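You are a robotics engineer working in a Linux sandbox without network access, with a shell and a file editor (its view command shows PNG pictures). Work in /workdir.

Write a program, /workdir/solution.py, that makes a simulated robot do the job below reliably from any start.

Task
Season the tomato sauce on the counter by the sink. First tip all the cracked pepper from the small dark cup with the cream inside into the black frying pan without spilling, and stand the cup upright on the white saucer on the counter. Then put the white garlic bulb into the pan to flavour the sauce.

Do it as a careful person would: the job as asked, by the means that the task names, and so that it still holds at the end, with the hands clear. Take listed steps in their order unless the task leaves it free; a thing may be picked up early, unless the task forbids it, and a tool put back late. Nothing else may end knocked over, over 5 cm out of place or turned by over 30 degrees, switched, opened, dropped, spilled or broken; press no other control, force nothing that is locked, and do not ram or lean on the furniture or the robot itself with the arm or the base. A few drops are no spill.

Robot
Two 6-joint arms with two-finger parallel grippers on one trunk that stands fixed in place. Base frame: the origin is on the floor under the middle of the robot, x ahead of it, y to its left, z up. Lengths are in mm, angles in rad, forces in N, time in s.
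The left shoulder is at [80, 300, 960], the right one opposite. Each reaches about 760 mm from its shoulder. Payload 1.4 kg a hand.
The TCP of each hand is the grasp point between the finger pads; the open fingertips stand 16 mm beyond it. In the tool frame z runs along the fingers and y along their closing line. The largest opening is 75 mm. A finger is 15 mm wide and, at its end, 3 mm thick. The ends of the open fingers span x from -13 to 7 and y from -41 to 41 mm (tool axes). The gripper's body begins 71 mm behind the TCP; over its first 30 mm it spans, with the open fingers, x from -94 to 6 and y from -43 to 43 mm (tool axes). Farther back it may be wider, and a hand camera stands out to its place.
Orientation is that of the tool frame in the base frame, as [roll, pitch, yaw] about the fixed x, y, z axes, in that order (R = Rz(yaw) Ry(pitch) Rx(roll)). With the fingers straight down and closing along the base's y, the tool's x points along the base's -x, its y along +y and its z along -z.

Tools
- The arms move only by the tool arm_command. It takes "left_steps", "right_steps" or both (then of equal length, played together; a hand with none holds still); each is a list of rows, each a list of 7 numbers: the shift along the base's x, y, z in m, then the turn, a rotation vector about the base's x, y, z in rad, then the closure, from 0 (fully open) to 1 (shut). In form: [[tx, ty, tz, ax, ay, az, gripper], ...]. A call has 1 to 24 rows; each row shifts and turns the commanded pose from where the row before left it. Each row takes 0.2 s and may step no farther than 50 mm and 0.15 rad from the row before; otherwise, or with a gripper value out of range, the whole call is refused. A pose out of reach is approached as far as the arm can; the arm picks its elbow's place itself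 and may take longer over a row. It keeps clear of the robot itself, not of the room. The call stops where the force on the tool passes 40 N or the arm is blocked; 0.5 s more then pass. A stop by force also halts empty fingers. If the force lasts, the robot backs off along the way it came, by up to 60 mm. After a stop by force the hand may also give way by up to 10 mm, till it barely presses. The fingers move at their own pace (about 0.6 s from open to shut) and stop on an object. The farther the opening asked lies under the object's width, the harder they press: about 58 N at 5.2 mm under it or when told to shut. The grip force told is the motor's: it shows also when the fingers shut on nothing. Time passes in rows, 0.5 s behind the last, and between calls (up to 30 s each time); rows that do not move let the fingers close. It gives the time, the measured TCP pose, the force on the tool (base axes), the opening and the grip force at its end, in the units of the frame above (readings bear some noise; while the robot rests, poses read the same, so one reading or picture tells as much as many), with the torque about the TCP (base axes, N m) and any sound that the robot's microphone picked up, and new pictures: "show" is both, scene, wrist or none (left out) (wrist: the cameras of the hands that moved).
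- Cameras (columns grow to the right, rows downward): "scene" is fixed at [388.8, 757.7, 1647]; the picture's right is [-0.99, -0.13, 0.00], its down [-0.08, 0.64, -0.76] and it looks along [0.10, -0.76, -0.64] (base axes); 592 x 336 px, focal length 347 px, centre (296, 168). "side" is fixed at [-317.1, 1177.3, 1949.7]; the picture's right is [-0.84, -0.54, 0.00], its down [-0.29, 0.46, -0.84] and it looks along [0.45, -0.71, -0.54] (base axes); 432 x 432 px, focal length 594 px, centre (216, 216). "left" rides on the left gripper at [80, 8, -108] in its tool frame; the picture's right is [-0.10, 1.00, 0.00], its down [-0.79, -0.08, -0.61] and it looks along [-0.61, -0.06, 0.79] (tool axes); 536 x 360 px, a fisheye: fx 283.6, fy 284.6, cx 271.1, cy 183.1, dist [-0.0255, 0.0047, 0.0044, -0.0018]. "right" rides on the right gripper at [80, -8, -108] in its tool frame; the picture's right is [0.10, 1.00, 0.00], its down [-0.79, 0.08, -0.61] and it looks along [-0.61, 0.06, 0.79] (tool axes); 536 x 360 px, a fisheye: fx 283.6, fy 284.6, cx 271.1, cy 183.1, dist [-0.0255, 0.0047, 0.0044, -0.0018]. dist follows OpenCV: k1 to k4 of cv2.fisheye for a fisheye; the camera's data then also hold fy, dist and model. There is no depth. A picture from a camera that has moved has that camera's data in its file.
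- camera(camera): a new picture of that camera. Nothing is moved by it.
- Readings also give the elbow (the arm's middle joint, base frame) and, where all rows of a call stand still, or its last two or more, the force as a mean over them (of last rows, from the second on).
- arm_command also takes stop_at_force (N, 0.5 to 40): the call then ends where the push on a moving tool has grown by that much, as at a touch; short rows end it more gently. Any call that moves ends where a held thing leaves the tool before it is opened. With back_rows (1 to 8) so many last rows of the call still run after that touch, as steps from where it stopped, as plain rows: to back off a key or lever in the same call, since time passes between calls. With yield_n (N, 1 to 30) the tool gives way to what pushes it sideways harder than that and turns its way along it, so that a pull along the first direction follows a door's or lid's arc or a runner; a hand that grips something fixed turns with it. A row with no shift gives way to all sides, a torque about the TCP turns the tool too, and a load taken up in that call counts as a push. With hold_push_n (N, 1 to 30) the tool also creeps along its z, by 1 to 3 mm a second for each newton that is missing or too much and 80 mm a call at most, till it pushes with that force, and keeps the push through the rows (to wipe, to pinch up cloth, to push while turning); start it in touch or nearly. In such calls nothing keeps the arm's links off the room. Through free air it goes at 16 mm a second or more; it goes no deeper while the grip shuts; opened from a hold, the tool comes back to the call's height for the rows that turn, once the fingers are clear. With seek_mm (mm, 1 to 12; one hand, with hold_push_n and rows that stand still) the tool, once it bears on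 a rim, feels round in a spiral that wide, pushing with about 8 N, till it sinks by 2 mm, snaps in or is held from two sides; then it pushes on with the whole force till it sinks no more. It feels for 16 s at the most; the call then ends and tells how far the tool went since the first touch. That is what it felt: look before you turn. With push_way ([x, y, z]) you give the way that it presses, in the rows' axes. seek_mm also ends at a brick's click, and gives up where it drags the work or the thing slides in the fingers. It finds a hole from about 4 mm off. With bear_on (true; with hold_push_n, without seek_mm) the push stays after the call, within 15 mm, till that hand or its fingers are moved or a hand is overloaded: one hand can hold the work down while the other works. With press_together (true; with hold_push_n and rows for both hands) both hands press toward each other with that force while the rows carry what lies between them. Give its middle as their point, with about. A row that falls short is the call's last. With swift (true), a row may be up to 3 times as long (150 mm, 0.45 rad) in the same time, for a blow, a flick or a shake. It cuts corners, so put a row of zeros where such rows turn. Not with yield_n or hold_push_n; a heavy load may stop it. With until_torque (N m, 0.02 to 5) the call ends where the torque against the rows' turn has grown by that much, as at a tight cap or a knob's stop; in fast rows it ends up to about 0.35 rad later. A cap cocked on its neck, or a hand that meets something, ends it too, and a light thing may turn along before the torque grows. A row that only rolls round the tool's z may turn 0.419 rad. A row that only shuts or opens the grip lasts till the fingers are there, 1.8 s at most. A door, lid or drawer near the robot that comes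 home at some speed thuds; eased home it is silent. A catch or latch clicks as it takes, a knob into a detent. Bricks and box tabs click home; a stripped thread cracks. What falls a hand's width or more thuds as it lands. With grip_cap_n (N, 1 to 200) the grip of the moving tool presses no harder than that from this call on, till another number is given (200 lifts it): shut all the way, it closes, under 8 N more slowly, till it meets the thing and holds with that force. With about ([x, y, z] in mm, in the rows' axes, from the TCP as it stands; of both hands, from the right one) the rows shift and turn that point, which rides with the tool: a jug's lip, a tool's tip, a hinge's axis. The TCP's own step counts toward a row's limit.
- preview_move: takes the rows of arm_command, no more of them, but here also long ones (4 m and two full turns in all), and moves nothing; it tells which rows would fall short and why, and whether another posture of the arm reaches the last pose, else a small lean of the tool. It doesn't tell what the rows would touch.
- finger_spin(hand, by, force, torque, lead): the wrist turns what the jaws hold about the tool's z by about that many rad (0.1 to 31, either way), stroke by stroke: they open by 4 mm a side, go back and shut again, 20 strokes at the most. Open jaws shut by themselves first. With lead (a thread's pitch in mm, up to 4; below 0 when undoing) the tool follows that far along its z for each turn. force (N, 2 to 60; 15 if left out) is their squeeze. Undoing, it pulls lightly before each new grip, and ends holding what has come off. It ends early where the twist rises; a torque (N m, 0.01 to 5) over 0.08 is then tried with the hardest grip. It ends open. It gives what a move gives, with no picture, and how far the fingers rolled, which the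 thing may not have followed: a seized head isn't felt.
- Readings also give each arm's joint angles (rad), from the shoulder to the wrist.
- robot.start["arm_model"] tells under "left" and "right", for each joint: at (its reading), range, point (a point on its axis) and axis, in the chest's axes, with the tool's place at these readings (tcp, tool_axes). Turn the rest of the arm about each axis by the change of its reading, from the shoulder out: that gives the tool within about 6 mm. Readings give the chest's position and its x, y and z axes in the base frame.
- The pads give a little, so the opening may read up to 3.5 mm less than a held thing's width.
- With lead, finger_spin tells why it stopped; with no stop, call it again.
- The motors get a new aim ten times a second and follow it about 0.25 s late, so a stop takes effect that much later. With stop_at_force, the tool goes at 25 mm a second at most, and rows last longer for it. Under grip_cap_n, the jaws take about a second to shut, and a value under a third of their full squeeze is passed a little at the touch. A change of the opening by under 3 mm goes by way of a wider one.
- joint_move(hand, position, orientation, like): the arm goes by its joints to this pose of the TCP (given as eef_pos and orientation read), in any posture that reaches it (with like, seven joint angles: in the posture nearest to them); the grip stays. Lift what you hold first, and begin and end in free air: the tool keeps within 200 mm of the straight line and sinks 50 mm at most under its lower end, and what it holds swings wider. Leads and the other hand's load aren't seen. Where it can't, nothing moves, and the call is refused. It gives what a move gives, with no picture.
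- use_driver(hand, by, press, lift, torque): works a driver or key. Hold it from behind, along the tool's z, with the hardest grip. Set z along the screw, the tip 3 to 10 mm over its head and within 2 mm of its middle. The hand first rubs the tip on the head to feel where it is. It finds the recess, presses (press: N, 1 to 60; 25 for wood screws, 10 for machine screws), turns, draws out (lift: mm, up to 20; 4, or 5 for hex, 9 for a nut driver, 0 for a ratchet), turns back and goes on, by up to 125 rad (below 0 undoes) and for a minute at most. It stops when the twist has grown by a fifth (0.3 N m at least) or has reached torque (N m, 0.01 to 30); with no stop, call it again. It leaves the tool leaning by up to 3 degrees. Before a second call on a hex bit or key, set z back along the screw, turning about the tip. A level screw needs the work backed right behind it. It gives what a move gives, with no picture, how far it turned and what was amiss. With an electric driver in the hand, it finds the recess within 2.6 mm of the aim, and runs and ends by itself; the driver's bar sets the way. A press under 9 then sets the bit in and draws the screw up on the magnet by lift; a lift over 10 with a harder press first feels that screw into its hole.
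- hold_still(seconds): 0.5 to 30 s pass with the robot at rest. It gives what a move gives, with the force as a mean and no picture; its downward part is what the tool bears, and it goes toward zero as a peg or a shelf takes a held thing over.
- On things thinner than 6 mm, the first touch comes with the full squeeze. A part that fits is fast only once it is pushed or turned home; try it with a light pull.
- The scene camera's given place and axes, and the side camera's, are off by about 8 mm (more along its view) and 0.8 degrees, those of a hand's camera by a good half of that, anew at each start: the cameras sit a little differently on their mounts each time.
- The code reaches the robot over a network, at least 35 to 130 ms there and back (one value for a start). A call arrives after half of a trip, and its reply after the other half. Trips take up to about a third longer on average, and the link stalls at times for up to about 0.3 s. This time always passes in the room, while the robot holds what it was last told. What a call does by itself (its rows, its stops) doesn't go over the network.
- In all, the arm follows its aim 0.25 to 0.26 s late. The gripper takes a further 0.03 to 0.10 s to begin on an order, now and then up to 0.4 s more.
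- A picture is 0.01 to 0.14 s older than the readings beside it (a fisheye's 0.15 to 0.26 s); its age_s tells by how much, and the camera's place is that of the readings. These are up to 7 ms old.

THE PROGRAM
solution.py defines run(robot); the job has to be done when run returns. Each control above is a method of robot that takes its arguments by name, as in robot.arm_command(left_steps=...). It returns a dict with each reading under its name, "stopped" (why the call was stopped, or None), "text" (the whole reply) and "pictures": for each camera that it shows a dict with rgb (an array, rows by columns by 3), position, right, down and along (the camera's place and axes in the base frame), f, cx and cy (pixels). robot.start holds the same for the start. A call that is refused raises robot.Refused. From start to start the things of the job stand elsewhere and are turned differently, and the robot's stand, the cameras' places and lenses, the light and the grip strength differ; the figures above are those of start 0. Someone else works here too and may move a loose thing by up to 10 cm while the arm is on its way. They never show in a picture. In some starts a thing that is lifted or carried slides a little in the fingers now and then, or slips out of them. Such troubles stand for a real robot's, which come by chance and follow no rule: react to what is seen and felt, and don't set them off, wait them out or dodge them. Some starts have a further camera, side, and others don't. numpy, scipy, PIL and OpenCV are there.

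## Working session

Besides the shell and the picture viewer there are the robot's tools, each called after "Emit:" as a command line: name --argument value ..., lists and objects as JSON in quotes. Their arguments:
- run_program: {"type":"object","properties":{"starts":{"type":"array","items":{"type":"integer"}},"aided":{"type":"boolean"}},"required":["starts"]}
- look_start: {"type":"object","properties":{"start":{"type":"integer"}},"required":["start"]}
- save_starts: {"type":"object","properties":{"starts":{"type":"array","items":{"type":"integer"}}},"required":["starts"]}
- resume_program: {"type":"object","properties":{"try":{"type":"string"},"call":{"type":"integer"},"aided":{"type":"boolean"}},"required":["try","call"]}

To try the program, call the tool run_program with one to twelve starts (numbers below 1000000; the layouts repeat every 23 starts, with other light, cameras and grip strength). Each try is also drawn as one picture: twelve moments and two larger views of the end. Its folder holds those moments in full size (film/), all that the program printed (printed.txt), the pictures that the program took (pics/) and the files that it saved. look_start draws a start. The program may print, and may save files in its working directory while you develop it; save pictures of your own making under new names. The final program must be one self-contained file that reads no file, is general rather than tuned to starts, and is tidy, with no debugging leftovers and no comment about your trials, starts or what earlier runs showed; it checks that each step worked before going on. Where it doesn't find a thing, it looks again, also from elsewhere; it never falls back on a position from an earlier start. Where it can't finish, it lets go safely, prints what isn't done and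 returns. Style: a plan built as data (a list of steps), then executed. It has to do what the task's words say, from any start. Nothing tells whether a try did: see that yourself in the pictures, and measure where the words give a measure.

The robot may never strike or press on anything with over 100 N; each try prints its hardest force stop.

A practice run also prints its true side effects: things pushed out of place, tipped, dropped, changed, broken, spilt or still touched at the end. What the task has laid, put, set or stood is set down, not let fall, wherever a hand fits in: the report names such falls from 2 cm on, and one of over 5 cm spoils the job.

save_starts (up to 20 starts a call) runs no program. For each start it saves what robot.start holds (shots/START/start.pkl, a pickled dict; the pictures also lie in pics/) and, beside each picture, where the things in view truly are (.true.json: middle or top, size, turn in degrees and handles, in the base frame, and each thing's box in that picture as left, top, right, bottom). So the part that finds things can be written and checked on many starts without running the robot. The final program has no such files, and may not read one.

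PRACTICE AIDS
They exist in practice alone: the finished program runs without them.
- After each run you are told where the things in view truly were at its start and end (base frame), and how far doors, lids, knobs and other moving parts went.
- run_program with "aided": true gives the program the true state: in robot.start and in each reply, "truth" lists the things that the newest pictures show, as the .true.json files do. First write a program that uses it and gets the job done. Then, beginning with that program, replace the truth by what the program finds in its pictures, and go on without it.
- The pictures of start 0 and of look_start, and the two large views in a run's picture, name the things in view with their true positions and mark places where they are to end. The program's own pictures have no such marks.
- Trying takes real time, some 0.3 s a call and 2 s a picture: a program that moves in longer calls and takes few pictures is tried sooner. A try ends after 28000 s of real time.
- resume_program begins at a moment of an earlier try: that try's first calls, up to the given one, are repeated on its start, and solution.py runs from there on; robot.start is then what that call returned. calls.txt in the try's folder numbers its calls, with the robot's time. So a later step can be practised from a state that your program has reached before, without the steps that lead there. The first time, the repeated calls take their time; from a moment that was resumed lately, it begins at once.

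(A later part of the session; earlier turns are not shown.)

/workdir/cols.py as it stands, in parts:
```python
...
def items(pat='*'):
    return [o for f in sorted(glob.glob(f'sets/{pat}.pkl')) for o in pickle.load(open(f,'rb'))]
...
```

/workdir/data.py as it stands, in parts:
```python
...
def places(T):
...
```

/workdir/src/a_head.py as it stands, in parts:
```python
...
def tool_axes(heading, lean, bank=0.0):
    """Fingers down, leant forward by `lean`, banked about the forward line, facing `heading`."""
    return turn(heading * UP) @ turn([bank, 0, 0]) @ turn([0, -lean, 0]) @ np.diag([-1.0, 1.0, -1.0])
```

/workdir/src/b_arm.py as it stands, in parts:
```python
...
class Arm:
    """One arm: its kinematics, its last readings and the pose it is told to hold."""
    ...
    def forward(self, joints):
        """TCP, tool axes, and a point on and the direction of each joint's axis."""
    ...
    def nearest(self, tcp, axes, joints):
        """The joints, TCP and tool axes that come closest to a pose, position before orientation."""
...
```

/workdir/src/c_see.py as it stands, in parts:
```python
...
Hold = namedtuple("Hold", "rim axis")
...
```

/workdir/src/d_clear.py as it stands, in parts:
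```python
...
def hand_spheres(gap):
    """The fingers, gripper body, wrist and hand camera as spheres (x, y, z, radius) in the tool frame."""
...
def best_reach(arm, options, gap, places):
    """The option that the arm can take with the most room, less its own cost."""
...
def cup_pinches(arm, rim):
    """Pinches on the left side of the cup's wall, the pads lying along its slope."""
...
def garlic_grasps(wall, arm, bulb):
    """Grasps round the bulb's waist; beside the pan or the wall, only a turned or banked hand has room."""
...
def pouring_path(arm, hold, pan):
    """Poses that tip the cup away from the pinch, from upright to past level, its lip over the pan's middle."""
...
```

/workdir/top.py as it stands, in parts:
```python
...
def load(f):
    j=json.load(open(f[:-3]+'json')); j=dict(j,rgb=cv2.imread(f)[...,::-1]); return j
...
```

```bash
cd /workdir && cat src/c_see.py
```

```text
# ---------------------------------------------------------------- seeing

# A tint is the least red value and the ranges of green and blue as shares of red.
WHITE = (95, (0.85, 1.25), (0.6, 1.3))
CREAM = (48, (0.63, 0.9), (0.33, 0.72))
IVORY = (55, (0.66, 1.015), (0.42, 1.0))
TOMATO = (55, (0.0, 0.85), (0.0, 0.55))
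GREEN = (35, (1.14, 3.0), (0.6, 1.15))
WOOD = (65, (0.48, 0.7), (0.1, 0.37))

# Green and blue as shares of red on a grey surface in the kitchen's warm light.
GREY = (0.97, 0.8)

WORK_AREA = (240.0, 900.0), (-520.0, 520.0)


def balanced(rgb):
    """The picture without the camera's colour cast; its least warm parts are taken to be grey."""
    patches = cv2.resize(rgb, None, fx=0.125, fy=0.125, interpolation=cv2.INTER_AREA).reshape(-1, 3) + 1.0
    lit = patches[(patches[:, 1] >= min(25.0, np.median(patches[:, 1]))) & (patches.max(1) < 240.0)]
    gains = np.r_[1.0, GREY / np.percentile(lit[:, 1:] / lit[:, :1], 90, axis=0)]
    unclipped = 1.0 - (rgb / 255.0) ** 10
    return np.minimum(rgb * np.clip(gains / gains[1], 0.75, 1.35) ** unclipped, 255.0).astype(np.float32)


class View:
    """A hand camera's picture, and which parts of it are clear of things known to be in the way."""

    def __init__(self, picture, tcp):
        self.picture, self.tcp = picture, tcp
        self.eye = np.array(picture["position"], float)
        self.frame = np.array([picture["right"], picture["down"], picture["along"]], float)
        self.rgb = cv2.GaussianBlur(balanced(np.asarray(picture["rgb"], np.float32)), (0, 0), 0.8)
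        self.clear = np.ones(self.rgb.shape[:2], np.uint8)

    def tilted(self, tilt):
        """The same picture, had the hand leant by these angles about x and y beyond its reading."""
        other, lean = copy(self), turn([*tilt, 0.0]).T
        other.eye, other.frame = self.tcp + (self.eye - self.tcp) @ lean, self.frame @ lean
        return other

    def hide(self, solid):
        hull = cv2.convexHull(self.project(solid).astype(np.int32))
        cv2.fillConvexPoly(self.clear, hull, 0)
        cv2.polylines(self.clear, [hull], True, 0, 20)

    def project(self, points):
        lens = self.picture
        x, y, z = np.moveaxis((points - self.eye) @ self.frame.T, -1, 0)
        aside = np.hypot(x, y) + 1e-9
        angle = np.arctan2(aside, z)
        scale = angle * np.polyval([*lens["dist"][::-1], 1.0], angle ** 2) / aside
        return np.stack([lens["cx"] + lens["f"] * x * scale, lens["cy"] + lens["fy"] * y * scale], -1)

    def shaded(self, mixes):
        return [self.rgb @ np.array(mix, np.float32) for mix in mixes]

    def tinted(self, tint):
        least, greens, blues = tint
        red, green, blue = np.moveaxis(self.rgb, -1, 0)
        return ((red > least) & (green >= greens[0] * red) & (green <= greens[1] * red)
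                & (blue >= blues[0] * red) & (blue <= blues[1] * red)).astype(np.uint8)


def sample(image, pixels, order=0):
    return map_coordinates(image, [pixels[..., 1], pixels[..., 0]], order=order)


def circle(count):
    angles = np.linspace(0.0, 2 * np.pi, count, endpoint=False)
    return np.stack([np.cos(angles), np.sin(angles), 0 * angles], -1)


def cup_outline(centre, eye, ring):
    """The rounded lip: its lower edge on the near side, its top on the far side."""
    return centre + CUP_RADIUS * ring + 1.3 * (ring * unit(centre - eye)).sum(-1, keepdims=True) * UP


def saucer_outline(centre, eye, ring):
    return centre + SAUCER_RADIUS * ring


def sauce_outline(centre, eye, ring):
    """The edge of the sauce, and the pan's rim where that hides it."""
    rim = centre + (PAN_HEIGHT - SAUCE_LEVEL) * UP
    sight = centre + SAUCE_RADIUS * ring - eye
    spoke = eye + sight * (rim - eye)[..., 2:] / sight[..., 2:] - rim
    return rim + spoke * np.minimum(1.0, (PAN_RADIUS - 3.0) / np.linalg.norm(spoke, axis=-1, keepdims=True))


def garlic_outline(centre, eye, ring):
    """The silhouette of a flattened ball."""
    sight = unit(centre - eye)
    across = unit(np.cross(sight, UP) + 1e-9)
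    tall = np.sqrt(GARLIC_WAIST ** 2 + (GARLIC_RADIUS ** 2 - GARLIC_WAIST ** 2) * sight[..., 2:] ** 2)
    return centre + GARLIC_RADIUS * ring[:, :1] * across + tall * ring[:, 1:2] * np.cross(across, sight)


# Going outward across at least `share` of the outline, one of the `shades` (mixes of red, green and blue) drops by 1,
# and the `tint` shows at these `depths` inside it (shares of the way to the middle).
Looks = namedtuple("Looks", "outline radius height farthest tint shades share depths", defaults=[(0.25,)])
LOOKS = {
    "cup": Looks(cup_outline, CUP_RADIUS, CUP_HEIGHT, 700.0, CREAM, [(0.033, 0, 0), (0.12, -0.13, 0)], 0.55),
    "saucer": Looks(saucer_outline, SAUCER_RADIUS, SAUCER_HEIGHT, 580.0, WHITE, [(0.017, 0, 0.017)], 0.45),
    "pan": Looks(sauce_outline, SAUCE_RADIUS, SAUCE_LEVEL, 680.0, TOMATO, [(0.033, 0, 0)], 0.45),
    "garlic": Looks(garlic_outline, GARLIC_RADIUS, GARLIC_WAIST, 620.0, IVORY, [(0, 0, 0.06)], 0.5,
                    depths=(0.25, 0.45, 0.65, 0.85)),
}
HEIGHT_DOUBT, TILT_DOUBT = 10.0, 0.04


def candidates(view, looks, count=6):
    """Guesses (centre and tilt) at which the outline has the right tint inside it and a drop in shade across it."""
    tinted, shades = view.tinted(looks.tint), view.shaded(looks.shades)
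    xs, ys = np.meshgrid(*(np.arange(*span, looks.radius / 9.0) for span in WORK_AREA))
    grid = np.stack([xs, ys, np.full_like(xs, COUNTER + looks.height)], -1).reshape(-1, 1, 3)
    grid = grid[np.linalg.norm(grid - view.eye, axis=-1)[:, 0] < looks.farthest]
    guesses, scores, middles = [], [], []
    for nod, rise in product(np.linspace(-0.12, 0.12, 5), np.linspace(-28.0, 28.0, 5)):
        tilt = nod * unit(view.frame[0, :2])
        leant, centres = view.tilted(tilt), grid + rise * UP
        centres = centres[sample(tinted, leant.project(centres + 0.6 * looks.radius * circle(3))).any(1)]
        edge = leant.project(looks.outline(centres, leant.eye, circle(20)))
        inner, outer = (edge + share * (edge - edge.mean(1, keepdims=True)) for share in (-0.14, 0.16))
        shown = sample(view.clear, inner) & sample(view.clear, outer)
        fitting = shown & sample(tinted, inner) & (drop(shades, inner, outer) > 1.3)
        guesses.append(np.c_[centres[:, 0], np.tile(tilt, (len(centres), 1))])
        scores.append(fitting.sum(1) / (shown.sum(1) + 4.0))
        middles.append(np.c_[edge.mean(1), np.ptp(edge, axis=1).max(1) / 2])
    guesses, scores, middles = map(np.concatenate, (guesses, scores, middles))
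    for _ in range(count):
        if not (scores > 0.4).any():
            return
        middle = middles[scores.argmax()]
        near = np.linalg.norm(middles - middle, axis=1) < 0.7 * middle[2]
        yield guesses[near & (scores > scores.max() - 0.03)].mean(0)
        scores[near] = 0.0


def drop(shades, inner, outer):
    return np.max([sample(shade, inner, 1) - sample(shade, outer, 1) for shade in shades], axis=0)


def find_edges(view, shades, pixels, span):
    """Along each normal of a closed curve: the normal, where the shade drops most, by how much, and if that shows."""
    along = unit(np.roll(pixels, -1, 0) - np.roll(pixels, 1, 0))
    normals = along[:, ::-1] * [1.0, -1.0]
    normals *= np.sign((normals * (pixels - pixels.mean(0))).sum())
    outward = normals[:, None]
    line = pixels[:, None] + np.arange(-span, span + 0.1, 0.25)[:, None] * outward
    drops = drop(shades, line - 1.5 * outward, line + 1.5 * outward) * sample(view.clear, line + 2.5 * outward)
    shown = (sample(view.clear, pixels + 3.0 * normals) & sample(view.clear, pixels - 3.0 * normals)) > 0
    return normals, line[np.arange(len(line)), drops.argmax(1)], drops.max(1), shown


def fit_outline(view, looks, guess):
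    """Change centre and tilt until the outline lies on edges; also gives the share of the outline that does."""
    def drawn(at):
        leant = view.tilted(at[3:])
        return leant.project(looks.outline(at[:3], leant.eye, ring))

    def misses(at):
        return ((drawn(at) - edges) * normals).sum(1) / slack

    def doubts(at):
        return np.r_[(at[2] - COUNTER - looks.height) / HEIGHT_DOUBT, at[3:] / TILT_DOUBT]

    def misfit(at):
        return np.r_[sharp * np.arctan(misses(at)), doubts(at)]

    ring, shades = circle(60), view.shaded(looks.shades)
    size = np.ptp(drawn(guess), axis=0).min() / 2
    slack = 0.8 + 0.015 * size
    for span in (2.0 + 0.22 * size, 2.0 + 0.1 * size, 2.0 + 0.05 * size):
        normals, edges, drops, shown = find_edges(view, shades, drawn(guess), span)
        sharp = shown & (drops > 1.0)
        guess = least_squares(misfit, guess, x_scale=[1, 1, 1, 0.01, 0.01], max_nfev=20).x
    pixels = drawn(guess)
    inside = sample(view.tinted(looks.tint), pixels + np.multiply.outer(looks.depths, pixels.mean(0) - pixels)).all(0)
    share = (sharp & inside & (np.abs(misses(guess)) < 1.5)).sum() / (shown.sum() + 8.0)
    credible = np.abs(doubts(guess)).max() < 5.0 and np.linalg.norm(guess[:3] - view.eye) < looks.farthest
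    return guess, share if credible else 0.0


def find(view, name, possible):
    """Where the thing is, and the view with its tilt put right; None if the thing is not seen."""
    looks = LOOKS[name]
    best, best_share = None, looks.share
    for start in candidates(view, looks):
        guess, share = fit_outline(view, looks, start)
        if share > best_share and possible(guess[:3]):
            best, best_share = (guess[:3], view.tilted(guess[3:])), share
    return best


def find_sponge(view, rim):
    """The middle of the sponge's green top; None if it does not lie near the cup."""
    xs, ys = np.meshgrid(*2 * [np.arange(-260.0, 260.0, 4.0)])
    cells = rim + np.stack([xs, ys, np.full_like(xs, SPONGE_HEIGHT - CUP_HEIGHT)], -1)
    green = cv2.erode(sample(view.tinted(GREEN), view.project(cells)), np.ones((3, 3), np.uint8))
    patch = cells[green > 0]
    if len(patch) < 25 or np.ptp(patch, axis=0).max() > 3.0 * SPONGE_RADIUS:
        return None
    return (patch.min(0) + patch.max(0)) / 2


def find_wall(view, bulb):
    """The foot of the wooden wall to the right of the garlic; None if there is none near."""
    line = bulb + np.arange(0.0, 260.0, 4.0)[:, None] * [0.0, -1.0, 0.0] - GARLIC_WAIST * UP
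    wooden = np.convolve(sample(view.tinted(WOOD), view.project(line)), np.ones(10), "valid") >= 9
    return line[wooden.argmax()] if wooden.any() else None


NEIGHBOURS = {"cup": ("sponge", find_sponge), "garlic": ("wall", find_wall)}


def pepper_share(view, rim):
    """How much of the cup's floor, as far as it shows, is covered with dark grains."""
    floor = rim - CUP_DEPTH * UP + (np.arange(3.0, 22.0, 1.5)[:, None, None] * circle(90)).reshape(-1, 3)
    through = view.eye + (floor - view.eye) * (rim[2] - view.eye[2]) / (floor[0, 2] - view.eye[2])
    pixels = view.project(floor[np.linalg.norm(through - rim, axis=1) < CUP_WALL_RADIUS - 3.0])
    red = view.rgb[..., 0]
    lining = np.median(sample(red, view.project(rim + (CUP_WALL_RADIUS - 3.0) * circle(60))))
    grains = (red < 0.42 * lining) & (red < 0.94 * cv2.morphologyEx(red, cv2.MORPH_CLOSE, np.ones((7, 7), np.uint8)))
    return sample(grains.astype(np.uint8), pixels).sum() / (len(pixels) + 50.0)


# The middle of the cup's rim and the direction of its axis, in the frame of the tool that pinches it.
Hold = namedtuple("Hold", "rim axis")


def find_hold(view, tcp, axes, guess):
    """How the cup sits in the fingers, from the line between its dark wall and cream lip; None if it is not there."""
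    def changed(by):
        return Hold(guess.rim + by[..., :3], turn(by[..., 3:]) @ guess.axis)

    def merit(changes):
        hold = changed(changes)
        rim, axis = (tcp + hold.rim @ axes.T)[:, None], (hold.axis @ axes.T)[:, None]
        aside = unit(np.cross(axis, view.eye - rim))
        ring = np.cos(angles) * np.cross(aside, axis) + np.sin(angles) * aside
        lip, wall = (view.project(rim + CUP_RADIUS * ring - depth * axis) for depth in (1.7, 3.3))
        beside = view.project(rim + (CUP_RADIUS + 3.0) * ring[:, -1:] + np.linspace(-4, 2, 4)[:, None] * axis)
        step = np.clip(sample(shade, lip, 1) - sample(shade, wall, 1), 0.0, 1.5)
        return (step * (0.5 + 0.5 * sample(cream, lip, 1))).mean(1) - 0.3 * sample(cream, beside, 1).max(1)

    shade = np.log(view.rgb[..., 0] + 10.0)
    cream = cv2.GaussianBlur(view.tinted(CREAM).astype(np.float32), (0, 0), 1.0)
    angles = np.linspace(-0.7, 1.35, 24)[:, None]
    spread = np.array([10.0, 3.0, 10.0, 0.1, 0.2, 0.1])
    noise = np.random.default_rng(0).normal(size=(6000, 6))
    changes = noise * spread
    for _ in range(6):
        best = changes[np.argsort(0.01 * ((changes / spread) ** 2).sum(1) - merit(changes))[:40]]
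        changes = best.mean(0) + 1.3 * noise[:1000] @ np.linalg.cholesky(np.cov(best.T) + 1e-9 * np.eye(6)).T
    return changed(best[0]) if merit(best[:1])[0] > 0.45 else None


def cup_solid(hold):
    """Points on the pinched cup in the tool frame."""
    ring = circle(16) @ turn_onto(UP, hold.axis).T
    return np.r_[hold.rim + CUP_RADIUS * ring, hold.rim - CUP_HEIGHT * hold.axis + CUP_FOOT_RADIUS * ring]


# Edges of one open finger that the hand's camera sees against the room, in the tool frame.
FINGER_EDGES = np.array([[(-10.6, 37.5, 10.0), (-37.6, 37.5, -30.0)], [(7.0, 43.9, -10.0), (7.0, 57.5, -44.0)],
                         [(7.0, 60.2, -50.0), (7.0, 61.3, -62.0)]])


def find_camera_offset(view, axes):
    """How far the camera sits off its given place (tool frame), from where it sees the open fingers; None if unclear."""
    ends = view.tcp + np.r_[FINGER_EDGES, FINGER_EDGES * [1, -1, 1]] @ axes.T
    points = np.linspace(ends[:, 0], ends[:, 1], 8, axis=1)
    shades = np.log(np.moveaxis(view.rgb[..., :2], -1, 0) + 10.0)
    box = np.array(list(product(np.linspace(-1.0, 1.0, 17), repeat=3))) * [1.0, 1.0, 1.7] @ view.frame
    offset = np.zeros(3)
    for span in (14.0, 2.0):
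        offsets = offset + span * box
        pixels = view.project(points - offsets[:, None, None])
        across = 1.5 * unit(np.gradient(pixels, axis=-2))[..., ::-1] * [1.0, -1.0]
        steps = [sample(shade, pixels + across, 1) - sample(shade, pixels - across, 1) for shade in shades]
        merits = np.sqrt(np.minimum(np.abs(steps).max(0), 0.6)).mean((1, 2))
        offset = offsets[merits.argmax()]
    return offset @ axes if merits.max() > 0.52 else None


def finger_solids(gap):
    """Corners of the two fingers in the tool frame."""
    corners = np.array([(x, gap / 2 + y, z) for z, xs, thick in ((16, (-13, 7), 3), (-28, (-32, 7), 14), (-71, (-94, 7), 23))
                        for x in xs for y in (0, thick)], float)
    return [corners, corners * [1, -1, 1]]
```

```bash
cd /workdir && cat build.sh src/z_dev.py src/x_nopour.py fake.py moves.py slides.py; ls; ls tries 2>/dev/null | tail -5; python moves.py '*' 2>&1 | tail -40
```

```text
cat src/a_head.py src/b_arm.py src/c_see.py src/d_clear.py src/e_job.py > solution.py
if [ -n "$1" ]; then cat src/z_dev.py >> solution.py; echo "OVERHEAD=$1" >> solution.py; fi


import pickle
class Spy:
    def __init__(s,robot):
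        s.r=robot; s.start=robot.start; s.Refused=robot.Refused; s.log=[robot.start]; s.step=''
    def arm_command(s,**k):
        r=s.r.arm_command(**k); s.log.append(dict(r,args=k,step=s.step)); return r
    def camera(s,**k):
        r=s.r.camera(**k); s.log.append(dict(r,args=k,step=s.step,seen={})); return r
def _named(step):
    def act(job,*a):
        job.robot.step=step.action.__name__
        if OVERHEAD and job.robot.step=='pick_cup' and job.places['cup'][0]<600 and not job.picked_at:
            job.robot.step='overhead'; c=job.places['cup']; h=job.left.heading_to(c)
            job.left.go(at_height(c,131.0)+15*ahead(h),tool_axes(h,0.15),rest=2); job.view(job.left); job.robot.step='pick_cup'
        step.action(job,*a)
    return step._replace(action=act)
PLAN=[_named(s) for s in PLAN]
_run=run
def run(robot):
    spy=Spy(robot); G=globals()
    def logged(name,f):
        def g(*a):
            r=f(*a); last=next(l for l in spy.log[::-1] if 'seen' in l)
            last['seen'][a[1] if name=='find' else name]=r if r is None else tuple(r) if name=='find_hold' else r[0] if name=='find' else r; return r
        return g
    old={n:G[n] for n in('find','find_hold','find_sponge','find_wall','pepper_share','find_camera_offset')}
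    for n,f in old.items(): G[n]=logged(n,f)
    NEIGHBOURS.update(cup=('sponge',find_sponge),garlic=('wall',find_wall))
    try: _run(spy)
    finally: G.update(old); pickle.dump(spy.log,open('log.pkl','wb'))

def _nopour(job): job.done.add(PEPPER_IN)
PLAN=[s._replace(action=_nopour) if s.name.startswith('tip') else s for s in PLAN]
_ps=pepper_share
def pepper_share(v,r):
    s=_ps(v,r)
    if s<0.25: print('pepper',round(s,2))
    return 0.0
# kinematic stand-in, to catch coding errors before a real try
import pickle,json,glob,sys,time,numpy as np
import solution as S
from data import places
class Fake:
    class Refused(Exception): pass
    def __init__(s,n,trouble=0):
        s.start=pickle.load(open(f'shots/{n}/start.pkl','rb')); s.rng=np.random.default_rng(n); s.trouble=trouble
        s.P=places({t['name']:t for f in glob.glob(f'shots/{n}/pics/*.true.json') for t in json.load(open(f))['things']})
        s.P.setdefault('sponge',np.array([750,280,902.]))
        s.now=dict(s.start); s.arms={h:S.Arm(s,h) for h in('left','right')}; s.rows=s.pics=s.calls=0; s.held={}
    def camera(s,camera): s.pics+=1; return s.now
    def arm_command(s,**k):
        (key,rows),=k.items(); h=key[:-6]; a=s.arms[h]; s.now=dict(s.now,stopped=None); s.calls+=1; n='cup' if h=='left' else 'garlic'; w=7 if h=='left' else 55
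        assert 1<=len(rows)<=24
        for r in rows:
            assert np.linalg.norm(r[:3])<=.05 and np.linalg.norm(r[3:6])<=.15 and 0<=r[6]<=1
            a.aim=a.aim+np.array(r[:3])*1000; a.aim_axes=S.turn(r[3:6])@a.aim_axes; s.rows+=1
            q,_,_=a.nearest(a.aim,a.aim_axes,a.joints)
            if np.abs(q-a.joints).max()>0.3: print('jump',h,(q-a.joints).round(2))
            a.joints=q
        p=a.aim.copy()
        if r[6]==1 and h not in s.held and np.linalg.norm(s.P[n]-p)<60 and s.now[h+'_finger_gap']>w: s.held[h]=a.aim_axes.T@(s.P[n]-p)
        elif h in s.held:
            c=p+a.aim_axes@s.held[h]; p[2]+=max(0,(934 if h=='left' else 900)-c[2]); s.P[n]=p+a.aim_axes@s.held[h]
            if r[6]<1: del s.held[h]
            elif s.rng.random()<s.trouble/4: del s.held[h]; s.now['stopped']='the held thing left the tool'; s.P[n][2]=921 if h=='left' else 891
        s.now.update({h+'_eef_pos':p,h+'_orientation':S.Rotation.from_matrix(a.aim_axes).as_euler('xyz'),h+'_joint angles':a.joints,h+'_finger_gap':max(75*(1-r[6]),w*(h in s.held))})
        return s.now
br=S.best_reach
def spy(arm,options,gap,places,**k):
    o=br(arm,options,gap,places,**k); z=o.axes[:,2]
    if not f.trouble: print(' |%d,%d'%tuple(o.tcp[:2]),'s%.0f l%.0f c%.0f $%.0f'%(np.degrees(np.arctan2(-o.axes[0,1],o.axes[1,1])-arm.heading_to(o.tcp)),np.degrees(np.arccos(-z[2])),S.clearance(o.tcp,o.axes,gap,places),o.cost),end='')
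    return o
S.best_reach=spy
S.find=lambda v,n,ok: (f.P[n].astype(float),v) if f.rng.random()>=f.trouble else None
S.find_hold=lambda *a:None; S.pepper_share=lambda *a:0
S.find_sponge=lambda *a:f.P['sponge']; S.find_wall=lambda *a:f.P['sponge']-[0,690,0]
S.NEIGHBOURS.update(cup=('sponge',S.find_sponge),garlic=('wall',S.find_wall))
S.print=lambda t: None if t.startswith('Done') else print('\n   ',t,end='')
for n in eval(sys.argv[1]):
    f=Fake(n,*map(float,sys.argv[2:])); t=time.time(); print(n,'w%d'%(f.P['sponge'][1]-690),end=''); S.run(f); print('',f.rows,f.calls,f.pics,round(time.time()-t,1))
import pickle,sys,glob,numpy as np
np.set_printoptions(precision=0,suppress=True,linewidth=200)
for r in sorted(glob.glob('runs/'+sys.argv[1])):
    log=pickle.load(open(r+'/log.pkl','rb')); P={}
    for i,l in enumerate(log):
        for t in l.get('truth',[]):
            n=t['name']; c=np.array(t['centre'])
            free=n in('frying pan','saucer','sponge') or (n=='garlic bulb' and 'garlic' not in l.get('step',''))
            if free and n in P and np.linalg.norm(c-P[n][0])>2.5: print(r[5:],P[n][1],'->',i,l['step'],list(l['args'])[0],n,c-P[n][0],l.get('left_eef_pos'),l.get('left_ft_force'))
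            P[n]=c,i
import pickle,glob,sys,numpy as np
from scipy.spatial.transform import Rotation as R
np.set_printoptions(precision=0,suppress=True,linewidth=200)
for r in sorted(glob.glob('runs/'+sys.argv[1])):
    try: L=pickle.load(open(r+'/log.pkl','rb'))
    except OSError: continue
    out=r[5:8]+'_'+r[14:]
    for h,name in(('left','pepper cup'),('right','garlic bulb')):
        G=[l for l in L[1:] if h+'_steps' in l.get('args',{}) and l['args'][h+'_steps'][0][6]==1]
        if not G: continue
        A=R.from_euler('xyz',G[0][h+'_orientation']).as_matrix(); g=[l[h+'_finger_gap'] for l in G]
        out+=' | %.0fN lean %.2f '%(G[0][h+'_grip_force'],np.arccos(-A[2,2]))+' '.join('%s%.1f'%('' if i==0 else '%s%d:'%(G[i].get('step','x')[:2],i),x) for i,x in enumerate(g) if i==0 or abs(x-g[i-1])>0.25)
    H=[l['seen']['find_hold'] for l in L[1:] if l.get('seen',{}).get('find_hold') is not None]
    print(out,*[H[i][0] for i in(0,-1) if H])
aims.py
alltop.py
build.sh
cast.py
cast2.py
cast3.py
churn.py
cols.py
crop.py
data.py
dbg.py
dbg2.py
endpics.py
ev.py
ev2.py
ex.py
exlib.py
fac.py
fake.py
final_candidate_1.py
fing.py
holds.py
joints.py
kin.py
level.py
lips.py
log.pkl
misses.py
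mk14.py
mkexp.py
mkset.py
mont.py
mount.py
mount2.py
mount3.py
mounts.pk
mountset.pk
moves.py
p1.py
p2.py
pep.py
pick.py
pics
pinch.py
png.py
pourlog.py
pourplan.py
raw.py
res.py
res2.py
res3.py
res4.py
runs
seen.py
seq.py
sets
sharp.py
shots
show.py
slides.py
solution.py
specks.py
src
src_v1
src_v2
start0
sub.py
t1.py
t10.py
t11.py
t12.py
t13.py
t2.py
t3.py
t4.py
t5.py
t6.py
t7.py
t8.py
t9.py
tab.py
td.py
top.py
v
vis.py
wall.py
wb.py
x_pour.py
Traceback (most recent call last):
  File "/workdir/moves.py", line 9, in <module>
    if free and n in P and np.linalg.norm(c-P[n][0])>2.5: print(r[5:],P[n][1],'->',i,l['step'],list(l['args'])[0],n,c-P[n][0],l.get('left_eef_pos'),l.get('left_ft_force'))
                                                                                     ~^^^^^^^^
KeyError: 'step'
```

```bash
cd /workdir && sed -i "s/l\['step'\]/l.get('step')/; s/log=pickle.load(open(r+'\/log.pkl','rb')); P={}/P={}\n    try: log=pickle.load(open(r+'\/log.pkl','rb'))\n    except OSError: continue/" moves.py && timeout 500 python moves.py '0[01]*' 2>&1 | cut -c1-150 | tail -40; ls runs | sed 's/_.*//' | uniq -c | tr '\n' ' '
```

```text
Traceback (most recent call last):
  File "/workdir/moves.py", line 11, in <module>
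    if free and n in P and np.linalg.norm(c-P[n][0])>2.5: print(r[5:],P[n][1],'->',i,l.get('step'),list(l['args'])[0],n,c-P[n][0],l.get('left_eef_pos'
                                                                                                        ~^^^^^^^^
KeyError: 'args'
      1 003       1 004       3 005       4 006       1 007      12 008      12 009      12 010       4 011       8 012       1 013      12 014       9 017      10 018       6 019       6 020       2 021      12 022       2 023       7 024       7 025       7 026       5 027       5 028       2 029       2 030       5 031       5 032       4 033       2 034       7 035 
```

```bash
cd /workdir && cat data.py | head -30; python - <<'E'
import json,glob,numpy as np
from data import places
np.set_printoptions(precision=0,suppress=True,linewidth=200)
for n in range(23):
    P=places({t['name']:t for f in glob.glob(f'shots/{n}/pics/*.true.json') for t in json.load(open(f))['things']})
    print(n,{k:tuple(v[:2].round().astype(int).tolist()) for k,v in P.items()}, int(np.linalg.norm((P['garlic']-P['pan'])[:2])))
E
```

```text
import pickle,glob,json,numpy as np
from scipy.spatial.transform import Rotation as Rot
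def places(T):
    P={}
    if 'pepper cup' in T: P['cup']=np.array(T['pepper cup']['centre'])+[0,0,25.5]
    if 'saucer' in T: P['saucer']=np.array(T['saucer']['centre'])+[0,0,12]
    if 'garlic bulb' in T: P['garlic']=np.array(T['garlic bulb']['centre'])-[0,0,5]
    if 'frying pan' in T:
        y=np.radians(T['frying pan']['yaw']); c=T['frying pan']['centre']; P['pan']=np.array([c[0]-122*np.cos(y),c[1]-122*np.sin(y),884])
    if 'sponge' in T: P['sponge']=np.array(T['sponge']['centre'])+[0,0,16]
    return P
def hand_pics(pattern='runs/00[568]*'):
    for r in sorted(glob.glob(pattern)):
        log=pickle.load(open(r+'/log.pkl','rb')); T={}; last=log[0]; n={}
        for i,l in enumerate(log):
            T.update({t['name']:t for t in l.get('truth',[])})
            if 'left_eef_pos' in l or 'right_eef_pos' in l: last=dict(last,**l)
            for c,p in l.get('pictures',{}).items():
                if c in('left','right') and i:
                    k=l.get('step','x')+c[0]; n[k]=n.get(k,-1)+1
                    yield dict(id=f'{r[5:]}:{i}',seen=l.get('seen'),step=l.get('step'),cam=c,kind=k+str(n[k]),pic=p,T=dict(T),P=places(T),gap=last[c+'_finger_gap'],tcp=np.array(last[c+'_eef_pos']),axes=Rot.from_euler('xyz',last[c+'_orientation']).as_matrix())
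def fixed_pics():
    for s in range(40):
        st=pickle.load(open(f'shots/{s}/start.pkl','rb'))
        T={t['name']:t for f in glob.glob(f'shots/{s}/pics/*.true.json') for t in json.load(open(f))['things']}
        for c in('scene','side'):
            if c in st['pictures']: yield dict(id=f'{s}:{c}',cam=c,kind=c,pic=st['pictures'][c],T=T,P=places(T),gap=None)
0 {'cup': (636, 183), 'saucer': (460, 248), 'garlic': (535, -310), 'pan': (555, -100), 'sponge': (750, 280)} 210
1 {'cup': (660, 208), 'saucer': (510, 258), 'garlic': (570, -222), 'pan': (590, -12), 'sponge': (750, 330)} 210
2 {'cup': (597, 177), 'saucer': (447, 170), 'garlic': (507, -310), 'pan': (527, -100), 'sponge': (750, 280)} 210
3 {'cup': (610, 175), 'saucer': (460, 225), 'garlic': (525, -264), 'pan': (540, -45), 'sponge': (700, 280)} 219
4 {'cup': (724, 221), 'saucer': (481, 289), 'garlic': (593, -260), 'pan': (613, -50), 'sponge': (700, 330)} 210
5 {'cup': (660, 184), 'saucer': (510, 234), 'garlic': (580, -263), 'pan': (590, -36), 'sponge': (750, 280)} 227
6 {'cup': (648, 233), 'saucer': (456, 344), 'garlic': (559, -260), 'pan': (579, -50), 'sponge': (700, 330)} 210
7 {'cup': (723, 229), 'saucer': (489, 319), 'garlic': (588, -260), 'pan': (608, -50), 'sponge': (700, 330)} 210
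8 {'cup': (594, 190), 'saucer': (410, 178), 'garlic': (470, -302), 'pan': (490, -92)} 210
9 {'cup': (660, 176), 'saucer': (510, 226), 'garlic': (575, -263), 'pan': (590, -44), 'sponge': (750, 280)} 219
10 {'cup': (538, 214), 'saucer': (374, 170), 'garlic': (434, -310), 'pan': (454, -100), 'sponge': (650, 280)} 210
11 {'cup': (660, 283), 'saucer': (510, 333), 'garlic': (580, -164), 'pan': (590, 63), 'sponge': (750, 380)} 227
12 {'cup': (679, 93), 'saucer': (448, 227), 'garlic': (520, -385), 'pan': (540, -175), 'sponge': (700, 230)} 210
13 {'cup': (699, 225), 'saucer': (465, 335), 'garlic': (533, -260), 'pan': (553, -50)} 210
14 {'cup': (592, 295), 'saucer': (416, 270), 'garlic': (476, -210), 'pan': (496, 0), 'sponge': (700, 380)} 210
15 {'cup': (560, 235), 'saucer': (405, 220), 'garlic': (465, -260), 'pan': (485, -50), 'sponge': (700, 330)} 210
16 {'cup': (629, 120), 'saucer': (538, 288), 'garlic': (539, -310), 'pan': (559, -100), 'sponge': (750, 280)} 210
17 {'cup': (682, 70), 'saucer': (462, 219), 'garlic': (592, -360), 'pan': (612, -150), 'sponge': (700, 230)} 210
18 {'cup': (628, 221), 'saucer': (460, 192), 'garlic': (520, -288), 'pan': (540, -78), 'sponge': (700, 330)} 210
19 {'cup': (634, 178), 'saucer': (450, 170), 'garlic': (510, -310), 'pan': (530, -100), 'sponge': (750, 280)} 210
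20 {'cup': (578, 170), 'saucer': (457, 350), 'garlic': (488, -260), 'pan': (508, -50), 'sponge': (700, 330)} 210
21 {'cup': (720, 170), 'saucer': (479, 311), 'garlic': (630, -260), 'pan': (650, -50), 'sponge': (750, 330)} 210
22 {'cup': (732, 183), 'saucer': (470, 237), 'garlic': (539, -310), 'pan': (559, -100)} 210
```

View /workdir/start0/pics/000_side.png

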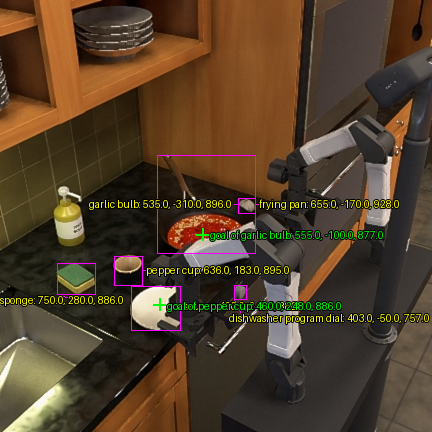

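```bash
cd /workdir && cat src/x_var.py; cat sub.py; cat > both.py <<'E'
# clearance between the left hand along the pour and the right hand at the garlic
import pickle,json,glob,sys,numpy as np, solution as S
from data import places
from functools import partial
def body(arm,tcp,axes,gap,q):
    s=S.hand_spheres(gap); P=tcp+s[:,:3]@axes.T; R=s[:,3]
    q=arm.nearest(tcp,axes,q)[0]; piv=arm.forward(q)[2]
    F=np.linspace(piv[3],piv[4],8); F=np.r_[F,piv[5:]]
    return np.r_[P,F],np.r_[R,np.full(len(F),42.)],q
class R: pass
for n in range(23):
    r=R(); r.start=pickle.load(open(f'shots/{n}/start.pkl','rb'))
    P=places({t['name']:t for f in glob.glob(f'shots/{n}/pics/*.true.json') for t in json.load(open(f))['things']})
    P.setdefault('sponge',np.array([750,280,902.])); P['wall']=P['sponge']-[0,690,0]
    L,Rr=S.Arm(r,'left'),S.Arm(r,'right')
    c=S.best_reach(L,S.cup_pinches(L,P['cup']),40,{k:v for k,v in P.items() if k!='cup'})
    hold=S.Hold(c.axes.T@(P['cup']-c.tcp),c.axes.T@S.UP)
    g=S.best_reach(Rr,S.garlic_grasps(P['wall'],Rr,P['garlic']),75,{k:v for k,v in P.items() if k!='garlic'})
    A,ra,_=body(Rr,g.tcp,g.axes,55,Rr.zero)
    B0,rb0,_=body(Rr,np.array([330,-220,1090.]),S.tool_axes(.15,.55),75,Rr.zero)
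    q=L.zero; out=[];out0=[]
    for tcp,axes in S.pouring_path(L,hold,P['pan']+[25,-35,0]):
        B,rb,q=body(L,tcp,axes,7,q)
        out.append((np.linalg.norm(A[:,None]-B,axis=-1)-ra[:,None]-rb).min())
        out0.append((np.linalg.norm(B0[:,None]-B,axis=-1)-rb0[:,None]-rb).min())
    print(n,np.round(out).astype(int),'lookout',int(min(out0)),'miny',int((B[:,1]-rb).min()-P['pan'][1]))
E
python both.py
```

```text
import time
_ac=Spy.arm_command
def _timed(s,**k):
    t=time.perf_counter(); r=_ac(s,**k); s.log[-1]['wall']=time.perf_counter()-t; return r
Spy.arm_command=_timed
_grip=Arm.grip
def _gentle(self,gap):
    v=_ST['v']
    if gap>0 or 'close' not in v: return _grip(self,gap)
    self.set_gap(0.0)
    for k in range(3):
        self.read(self.robot.arm_command(left_steps=[[0,0,0,0,0,0,1.0]]*6,grip_cap_n=v['close']))
        if self.gap<12: break
    for c in v.get('then',()):
        self.read(self.robot.arm_command(left_steps=[[0,0,0,0,0,0,1.0]]*2,grip_cap_n=c))
Arm.grip=_gentle
_follow=Arm.follow
def _slow(self,poses,pace=35.,turn_pace=.12,rest=0):
    if self.load and _ST['v'].get('slow') and not _ST.get('poured'): pace=min(pace,7.); turn_pace=min(turn_pace,.04)
    if rest==4: _ST['poured']=1
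    _follow(self,poses,pace,turn_pace,rest)
Arm.follow=_slow
ATTEMPTS=2
def sub(path,old,new):
    path='src/'+{'a':'a_head','b':'b_arm','c':'c_see','d':'d_clear','e':'e_job','z':'z_dev'}[path]+'.py' if len(path)==1 else path
    s=open(path).read(); assert s.count(old)==1,(path,old,s.count(old)); open(path,'w').write(s.replace(old,new))
0 [169 161 136 117 104  96  96  98  83  76  72  70  75  81] lookout 127 miny -33
1 [213 199 177 159 145 136 134 135 126 120 116 113 119 132] lookout 201 miny -37
2 [163 152 129 113 101  95  97 100  86  79  75  74  78  84] lookout 116 miny -32
3 [212 195 172 154 142 137 138 129 122 119 117 117 125 135] lookout 160 miny -34
4 [196 193 179 163 151 145 140 129 119 114 110 108 114 123] lookout 206 miny -38
5 [240 222 200 178 164 155 152 144 139 137 138 140 147 149] lookout 184 miny -36
6 [234 224 200 181 168 157 148 140 134 131 131 132 139 152] lookout 175 miny -36
7 [203 198 178 161 148 141 139 130 121 115 111 109 114 123] lookout 192 miny -41
8 [149 146 136 119 109 107 104  93  82  78  76  72  79  88] lookout 107 miny -31
9 [228 211 184 162 148 139 138 133 124 120 117 116 124 134] lookout 179 miny -36
10 [156 142 123 108  99  98 103 104  91  85  82  81  86  91] lookout 92 miny -30
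11 [218 203 182 165 154 147 146 143 136 133 131 131 138 145] lookout 253 miny -40
12 [249 238 211 190 176 161 149 139 131 126 124 124 130 143] lookout 79 miny -34
13 [192 190 179 166 157 153 145 135 126 120 116 113 117 125] lookout 187 miny -36
14 [191 176 156 141 132 128 129 125 118 114 111 109 117 125] lookout 171 miny -38
15 [203 195 176 160 150 142 134 126 121 118 117 117 125 142] lookout 138 miny -33
16 [163 157 134 118 106 100 100  98  84  76  72  70  74  80] lookout 134 miny -34
17 [253 243 218 200 183 169 158 142 129 121 116 113 118 129] lookout 113 miny -39
18 [231 219 199 181 170 160 150 141 134 130 127 127 133 148] lookout 137 miny -33
19 [163 153 130 113 101  95  97 100  86  79  75  74  79  84] lookout 118 miny -32
20 [204 197 179 163 153 145 137 129 122 119 117 117 124 140] lookout 148 miny -34
21 [229 223 202 183 169 156 150 142 132 124 119 115 119 128] lookout 203 miny -42
22 [154 153 136 123 114 110 112 102  90  85  83  83  87  92] lookout 154 miny -35
```

```bash
cd /workdir && cat > moves.py <<'E'
import pickle,sys,glob,numpy as np
np.set_printoptions(precision=0,suppress=True,linewidth=200)
k=0
for r in sorted(glob.glob('runs/'+sys.argv[1])):
    P={}
    try: log=pickle.load(open(r+'/log.pkl','rb'))
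    except OSError: continue
    k+='truth' in log[0]; shut=set()
    for i,l in enumerate(log):
        for h,n in(('left','pepper cup'),('right','garlic bulb')):
            if l.get('args',{}).get(h+'_steps',[[0]*7])[-1][6]==1: shut.add(n)
        for t in l.get('truth',[]):
            n=t['name']; c=np.array(t['centre'])
            free=n in('frying pan','saucer','sponge','garlic bulb','pepper cup') and n not in shut
            if free and n in P and np.linalg.norm(c-P[n][0])>8 and 'args' in l: print(r[5:],P[n][1],'->',i,l.get('step'),n,c-P[n][0],'t',l.get('time_s'))
            P[n]=c,i
print(k)
E
timeout 550 python moves.py '0*' 2>&1 | cut -c1-130 | tail -50
```

```text
009_start13 13 -> 14 pour frying pan [  2. -26.   0.] t 20.4
009_start13 49 -> 50 pick_garlic frying pan [-11. -16.   0.] t 80.5
009_start13 60 -> 61 pick_garlic frying pan [-39. -27.   0.] t 100.1
009_start13 72 -> 73 pick_garlic frying pan [-8. -7.  0.] t 121.2
009_start17 6 -> 7 pick_cup sponge [20.  1.  3.] t 11.3
019_start2300 32 -> 33 stand_cup saucer [  2.  -3. -10.] t 39.5
019_start2303 42 -> 43 stand_cup saucer [  1.  -4. -11.] t 61.6
019_start2304 92 -> 93 pick_garlic garlic bulb [-10.  -2.   0.] t 137.9
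019_start2306 14 -> 15 pick_cup sponge [  9.  -1. -15.] t 24.4
019_start2306 97 -> 98 pick_garlic garlic bulb [  1. -17.   0.] t 142.1
019_start2315 37 -> 38 stand_cup saucer [ 0.  3. -9.] t 48.4
019_start2315 109 -> 110 pick_garlic garlic bulb [-9. -3.  0.] t 150.8
020_start2326 29 -> 30 stand_cup saucer [ 1. -3. -9.] t 37.8
020_start2327 30 -> 31 stand_cup saucer [ -4.  -1. -10.] t 37.2
020_start2338 29 -> 30 stand_cup saucer [ 6.  0. -7.] t 35.5
021_start2326 30 -> 31 stand_cup saucer [  8.  -5. -15.] t 39.8
021_start2327 29 -> 30 stand_cup saucer [ -4.   0. -10.] t 38.1
152
```

```bash
cd /workdir && ls runs/022_start137; cat runs/022_start137/calls.txt | cut -c1-140 | head -80; cat runs/0{08,09,10,14,22}_*/printed.txt | sort | uniq -c | sort -rn | head -20
```

```text
calls.txt
film
film.png
pics
printed.txt
solution.py
1 2.6 s arm_command
2 2.6 s camera
3 6.3 s arm_command
4 6.3 s camera
5 9.9 s arm_command
6 10.0 s camera
7 14.2 s arm_command
8 15.0 s arm_command
9 15.9 s arm_command
10 16.7 s arm_command
11 18.6 s arm_command
12 18.7 s camera
13 20.9 s arm_command
14 21.9 s arm_command
15 22.0 s camera
16 22.1 s camera
17 26.0 s arm_command
18 29.6 s arm_command
19 29.7 s camera
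20 35.3 s arm_command
21 38.7 s arm_command
22 44.1 s arm_command
23 45.0 s arm_command
24 48.0 s arm_command
25 48.1 s camera
26 50.5 s arm_command
27 50.5 s camera
28 52.1 s arm_command
29 52.9 s arm_command
30 53.6 s arm_command
31 54.4 s arm_command
32 55.1 s arm_command
33 55.2 s camera
34 58.0 s arm_command
35 59.7 s arm_command
36 61.7 s arm_command
37 61.8 s camera
38 65.3 s arm_command
39 65.3 s camera
40 70.3 s arm_command
41 70.4 s camera
42 76.2 s arm_command
43 77.0 s arm_command
44 78.8 s arm_command
45 81.2 s arm_command
46 85.6 s arm_command
47 85.6 s camera
48 87.7 s arm_command
49 88.5 s arm_command
50 89.2 s arm_command
51 90.0 s arm_command
52 90.8 s arm_command
53 91.5 s arm_command
54 92.3 s arm_command
55 93.1 s arm_command
56 93.9 s arm_command
57 94.6 s arm_command
58 94.7 s camera
59 96.8 s arm_command
60 98.4 s arm_command
61 99.8 s arm_command
62 99.9 s camera
63 105.0 s arm_command
     48 Done: the pepper is in the pan.
     47 Done: the cup stands on the saucer.
     44 Done: the garlic is in the pan.
     13 Could not pick up the cup: the cup is not seen where it was expected.
      8 Could not pick up the garlic: the garlic is not seen where it was expected.
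      8 Could not pick up the garlic: the garlic is not seen twice in one place.
      4 NOT done: the garlic is in the pan.
      2 Could not stand the cup on the saucer: the saucer is not seen where it was expected.
      2 Could not pick up the garlic: the right arm was stopped: stopped in row 2 (right hand): the force on the tool passed its limit at 43 N (the readings are from after the stop); the commanded pose is now the measured one.
      2 Could not pick up the garlic: the garlic slipped out of the fingers.
      2 Could not pick up the garlic: the fingers missed the garlic.
      2 Could not pick up the cup: the fingers do not get down to the cup.
      2 Could not pick up the cup: the cup slipped out of the fingers.
      2 Could not find the pan again: the right arm was stopped: stopped in row 3 (right hand): the force on the tool passed its limit at 40 N (the readings are from after the stop); the commanded pose is now the measured one.
      1 variant 8 (0, 15, 0.09)
      1 variant 7 (0, 15, 0.03)
      1 variant 6 (0, 15, 0.03)
      1 variant 5 (0, 15, 0.14)
      1 variant 46 (0, 185, 0.06)
      1 variant 4 (0, 15, 0.015)
```

```bash
cd /workdir && cat > low.py <<'E'
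import pickle,glob,sys,numpy as np
np.set_printoptions(precision=0,suppress=True,linewidth=220)
for r in sorted(sum((glob.glob('runs/'+g) for g in sys.argv[1:]),[])):
    try: L=pickle.load(open(r+'/log.pkl','rb'))
    except OSError: continue
    S=[l['seen']['saucer'] for l in L[1:] if l.get('seen',{}).get('saucer') is not None]
    out=r[5:8]+'_'+r[14:]+' saucer '+' '.join(str(s-S[2]) for s in S[:2]+S[3:4]) if len(S)>3 else r
    for step,h in(('stand_cup','left'),('add_garlic','right')):
        z=None; o=[]
        for l in L[1:]:
            a=l.get('args',{}).get(h+'_steps')
            if l.get('step')==step and a:
                if len(a)==1 and abs(a[0][2]+.005)<6e-4: o.append('%.0f'%(z-l[h+'_eef_pos'][2])); f=l[h+'_ft_force'][2]
                z=l[h+'_eef_pos'][2]
        if o: out+=' | '+' '.join(o)+' F%.0f'%f
    print(out)
E
python low.py '017*' '018*' '020*' '021*' | cut -c1-200
```

```text
017_125 saucer [-2. -0.  8.] [-7. 10. -1.] [-13.   8.  13.] | 4 3 -0 0 F4 | 6 3 3 4 2 1 0 F8
017_132 saucer [ 1. -7. -6.] [ 1. -5.  1.] [ 3. -4. -7.] | 6 6 2 0 0 F3 | 3 8 7 2 7 3 3 1 1 F5
017_135 saucer [-3. -4. -4.] [-1. -3. -1.] [ 3. -2. -4.] | 3 5 3 1 0 F4
017_23010 saucer [-4.  1.  7.] [-29.  19.   3.] [-2. -1. -0.] | 5 3 0 -0 F4 | 5 4 4 4 3 1 0 F8
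017_23171 saucer [-1.  1.  6.] [-20.  15.  -1.] [-2. -1. -0.] | 5 2 0 0 F5 | 4 3 1 1 0 F9
017_23332 saucer [-3.  1.  6.] [-8. 11. -1.] [-14.   8.  12.] | 5 2 -0 0 F4 | 3 4 4 3 1 1 F6
017_23493 saucer [-2.  1.  6.] [-8. 10. -1.] [-25.  12.  10.] | 4 3 -0 0 F4 | 5 4 4 3 3 2 0 1 F10
017_23654 saucer [-2.  1.  8.] [-14.  14.  -0.] [-9.  6. 15.] | 5 3 0 0 F6 | 5 4 4 3 3 2 1 0 F8
017_23700 saucer [-5.  1.  7.] [-8. 11. -0.] [-12.   5.  13.] | 5 3 -0 0 F4 | 4 4 3 3 1 0 F7
018_1012 saucer [-2.  2.  3.] [-1.  2. -0.] [-4.  1.  4.] | 6 5 1 0 F5 | 3 7 3 5 3 4 3 1 0 F6
018_1013 saucer [-5.  6.  4.] [-7.  2. -3.] [-6.  0.  5.] | 3 0 -0 F3 | 1 12 6 2 4 2 1 1 F5
018_1014 saucer [-4. -4.  3.] [ 3. -1.  2.] [ 0. -0.  4.] | 5 4 5 0 0 F3 | 4 6 3 5 4 3 0 0 F7
018_1015 saucer [-2. -2.  2.] [ 1. -1. -1.] [-2.  4.  3.] | 5 5 1 -0 F4 | 4 5 4 6 4 3 4 2 1 0 F6
018_1016 saucer [ 1. -8. -2.] [ 3. -3.  1.] [-1. -0. -1.] | 4 6 0 -1 F3 | 4 10 1 1 F5
018_1017 saucer [-1. -5. -5.] [-0. -5.  1.] [-1. -2. -5.] | 4 2 0 -0 F2 | 3 1 10 4 6 3 1 2 F4
018_1018 saucer [-3.  1.  2.] [-4.  3. -1.] [-3.  0.  3.] | 5 4 1 0 F5 | -0 13 3 2 0 F6
018_1019 saucer [ 2. -7. -3.] [ 2. -4. -1.] [-0.  0. -2.] | 3 5 3 0 -0 F5 | 3 8 6 1 1 F5
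018_135 saucer [-3. -4. -4.] [-1. -3. -1.] [ 1. -2. -5.] | 5 4 3 0 0 F6 | 5 4 7 3 5 4 4 3 1 1 F8
018_21 saucer [  4. -10.  -4.] [ 3. -3.  1.] [ 1. -2. -3.] | 5 4 1 -0 F5 | 7 5 -1 9 2 6 2 1 0 F5
020_2323 saucer [-3.  2.  2.] [-0.  1. -0.] [ 1. -2. -0.] | 4 1 1 6 5 0 -0 F3 | 5 1 2 4 5 6 2 2 1 5 5 4 5 4 3 4 1 0 F7
020_2325 saucer [-6. -3.  4.] [4. 0. 2.] [-4. -6. -3.] | 2 -0 5 5 4 0 0 F5 | 4 2 7 2 1 7 4 4 3 4 1 0 F7
020_2326 saucer [-1. -1.  2.] [ 1. -0. -1.] [-3. -0.  4.] | 0 2 4 4 0 0 F6
020_2327 saucer [  1. -10.  -2.] [ 3. -6.  0.] [15. 10. -4.] | -1 3 -2 3 2 0 6 4 4 0 0 F4 | 2 0 1 7 5 1 0 F5
020_2329 saucer [-2.  0.  5.] [-2.  1.  5.] [-0. -1.  2.] | -1 1 4 6 0 0 F4 | 2 1 0 1 4 4 7 1 1 F4
020_2338 saucer [-0. -1. -3.] [-1. -5.  0.] [ -5. -10.   5.] | 3 1 2 4 1 0 5 4 5 0 -0 F6 | 5 5 6 3 3 4 2 1 1 4 5 6 4 4 4 3 1 1 F7
021_2326 saucer [-1. -2.  2.] [ 1. -0. -1.] [ 6. -0. -1.] | 0 1 4 5 2 0 0 5 4 3 0 0 F5 | 5 4 10 4 2 2 0 6 4 5 4 3 4 2 1 0 F6
021_2327 saucer [  1. -10.  -3.] [ 5. -3.  1.] [15.  8. -4.] | -0 2 0 2 1 0 5 5 3 0 0 F4 | 0 1 0 2 6 3 0 1 5 2 1 0 0 F5
```

```bash
cd /workdir && cat > tl.py <<'E'
import pickle,glob,sys,numpy as np
L=pickle.load(open(glob.glob('runs/'+sys.argv[1])[0]+'/log.pkl','rb')); t=0; st=None
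for l in L[1:]:
    if l['step']!=st: st=l['step']; print('\n%5.1f'%t,st,end=': ')
    a=l['args']
    if 'camera' in a: print('[%s %s]'%(a['camera'][0],','.join(k for k in l['seen'])),end=' '); continue
    n=len(a.get('left_steps') or a['right_steps']); d=l['time_s']-t; t=l['time_s']
    print('%d+%.1f'%(n,d-.2*n),end=' ')
print('\n',t)
E
python tl.py 018_start1012; python tl.py 018_start1016; nproc
```

```text
  0.0 locate: 4+0.6 7+0.5 [l find_camera_offset,cup,find_sponge,saucer] 4+2.4 7+0.5 [r find_camera_offset,pan] 
  8.4 pick_cup: 12+1.0 [l cup,find_sponge] 9+2.0 1+0.6 5+1.0 [l find_hold] 9+0.6 1+0.6 [l find_hold] 
 21.6 locate: [r pan] 
 21.6 stand_cup: 11+1.0 [l find_hold,saucer] 7+0.9 [l find_hold,saucer] 4+0.9 1+0.6 1+0.5 1+0.6 1+0.5 5+0.8 4+0.6 
 35.0 check_cup: 7+0.5 [l cup,find_sponge,pepper_share,saucer] 
 36.9 clear: 6+2.2 
 40.3 locate: [r pan,garlic,find_wall] 
 40.3 pick_garlic: 9+2.7 [r garlic,find_wall] 18+1.7 1+0.6 5+0.7 9+0.6 
 55.0 add_garlic: 19+0.6 [r pan] 5+0.8 1+0.6 1+0.5 1+0.6 1+0.5 1+0.6 1+0.5 1+0.6 1+0.6 1+0.6 5+0.7 5+0.6 
 71.4 check_garlic: 4+0.6 [r pan,garlic,find_wall] 
 72.8 clear: 8+2.7 
 77.1

  0.0 locate: 4+0.6 7+0.6 [l find_camera_offset,cup,find_sponge,saucer] 4+2.3 7+0.7 [r find_camera_offset,pan] 
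  8.6 pick_cup: 13+1.1 [l cup,find_sponge] 9+2.5 1+0.7 5+1.0 [l find_hold] 9+0.8 1+0.6 [l find_hold] 
 22.9 locate: [r pan] 
 22.9 stand_cup: 12+1.2 [l find_hold,saucer] 7+1.0 [l find_hold,saucer] 3+1.1 1+0.7 1+0.6 1+0.6 1+0.6 5+0.8 4+0.6 
 37.1 check_cup: 8+0.7 [l cup,find_sponge,pepper_share,saucer] 
 39.4 clear: 7+2.2 
 43.0 locate: [r pan,garlic,find_wall] 
 43.0 pick_garlic: 10+2.5 [r garlic,find_wall] 18+1.7 1+0.6 5+0.8 8+0.6 
 57.6 add_garlic: 18+0.7 [r pan] 5+1.0 1+0.6 1+0.7 1+0.6 1+0.6 5+0.8 4+0.7 
 70.5 check_garlic: 4+0.6 [r pan,garlic,find_wall] 
 71.9 clear: 10+2.9 
 76.8
2
```

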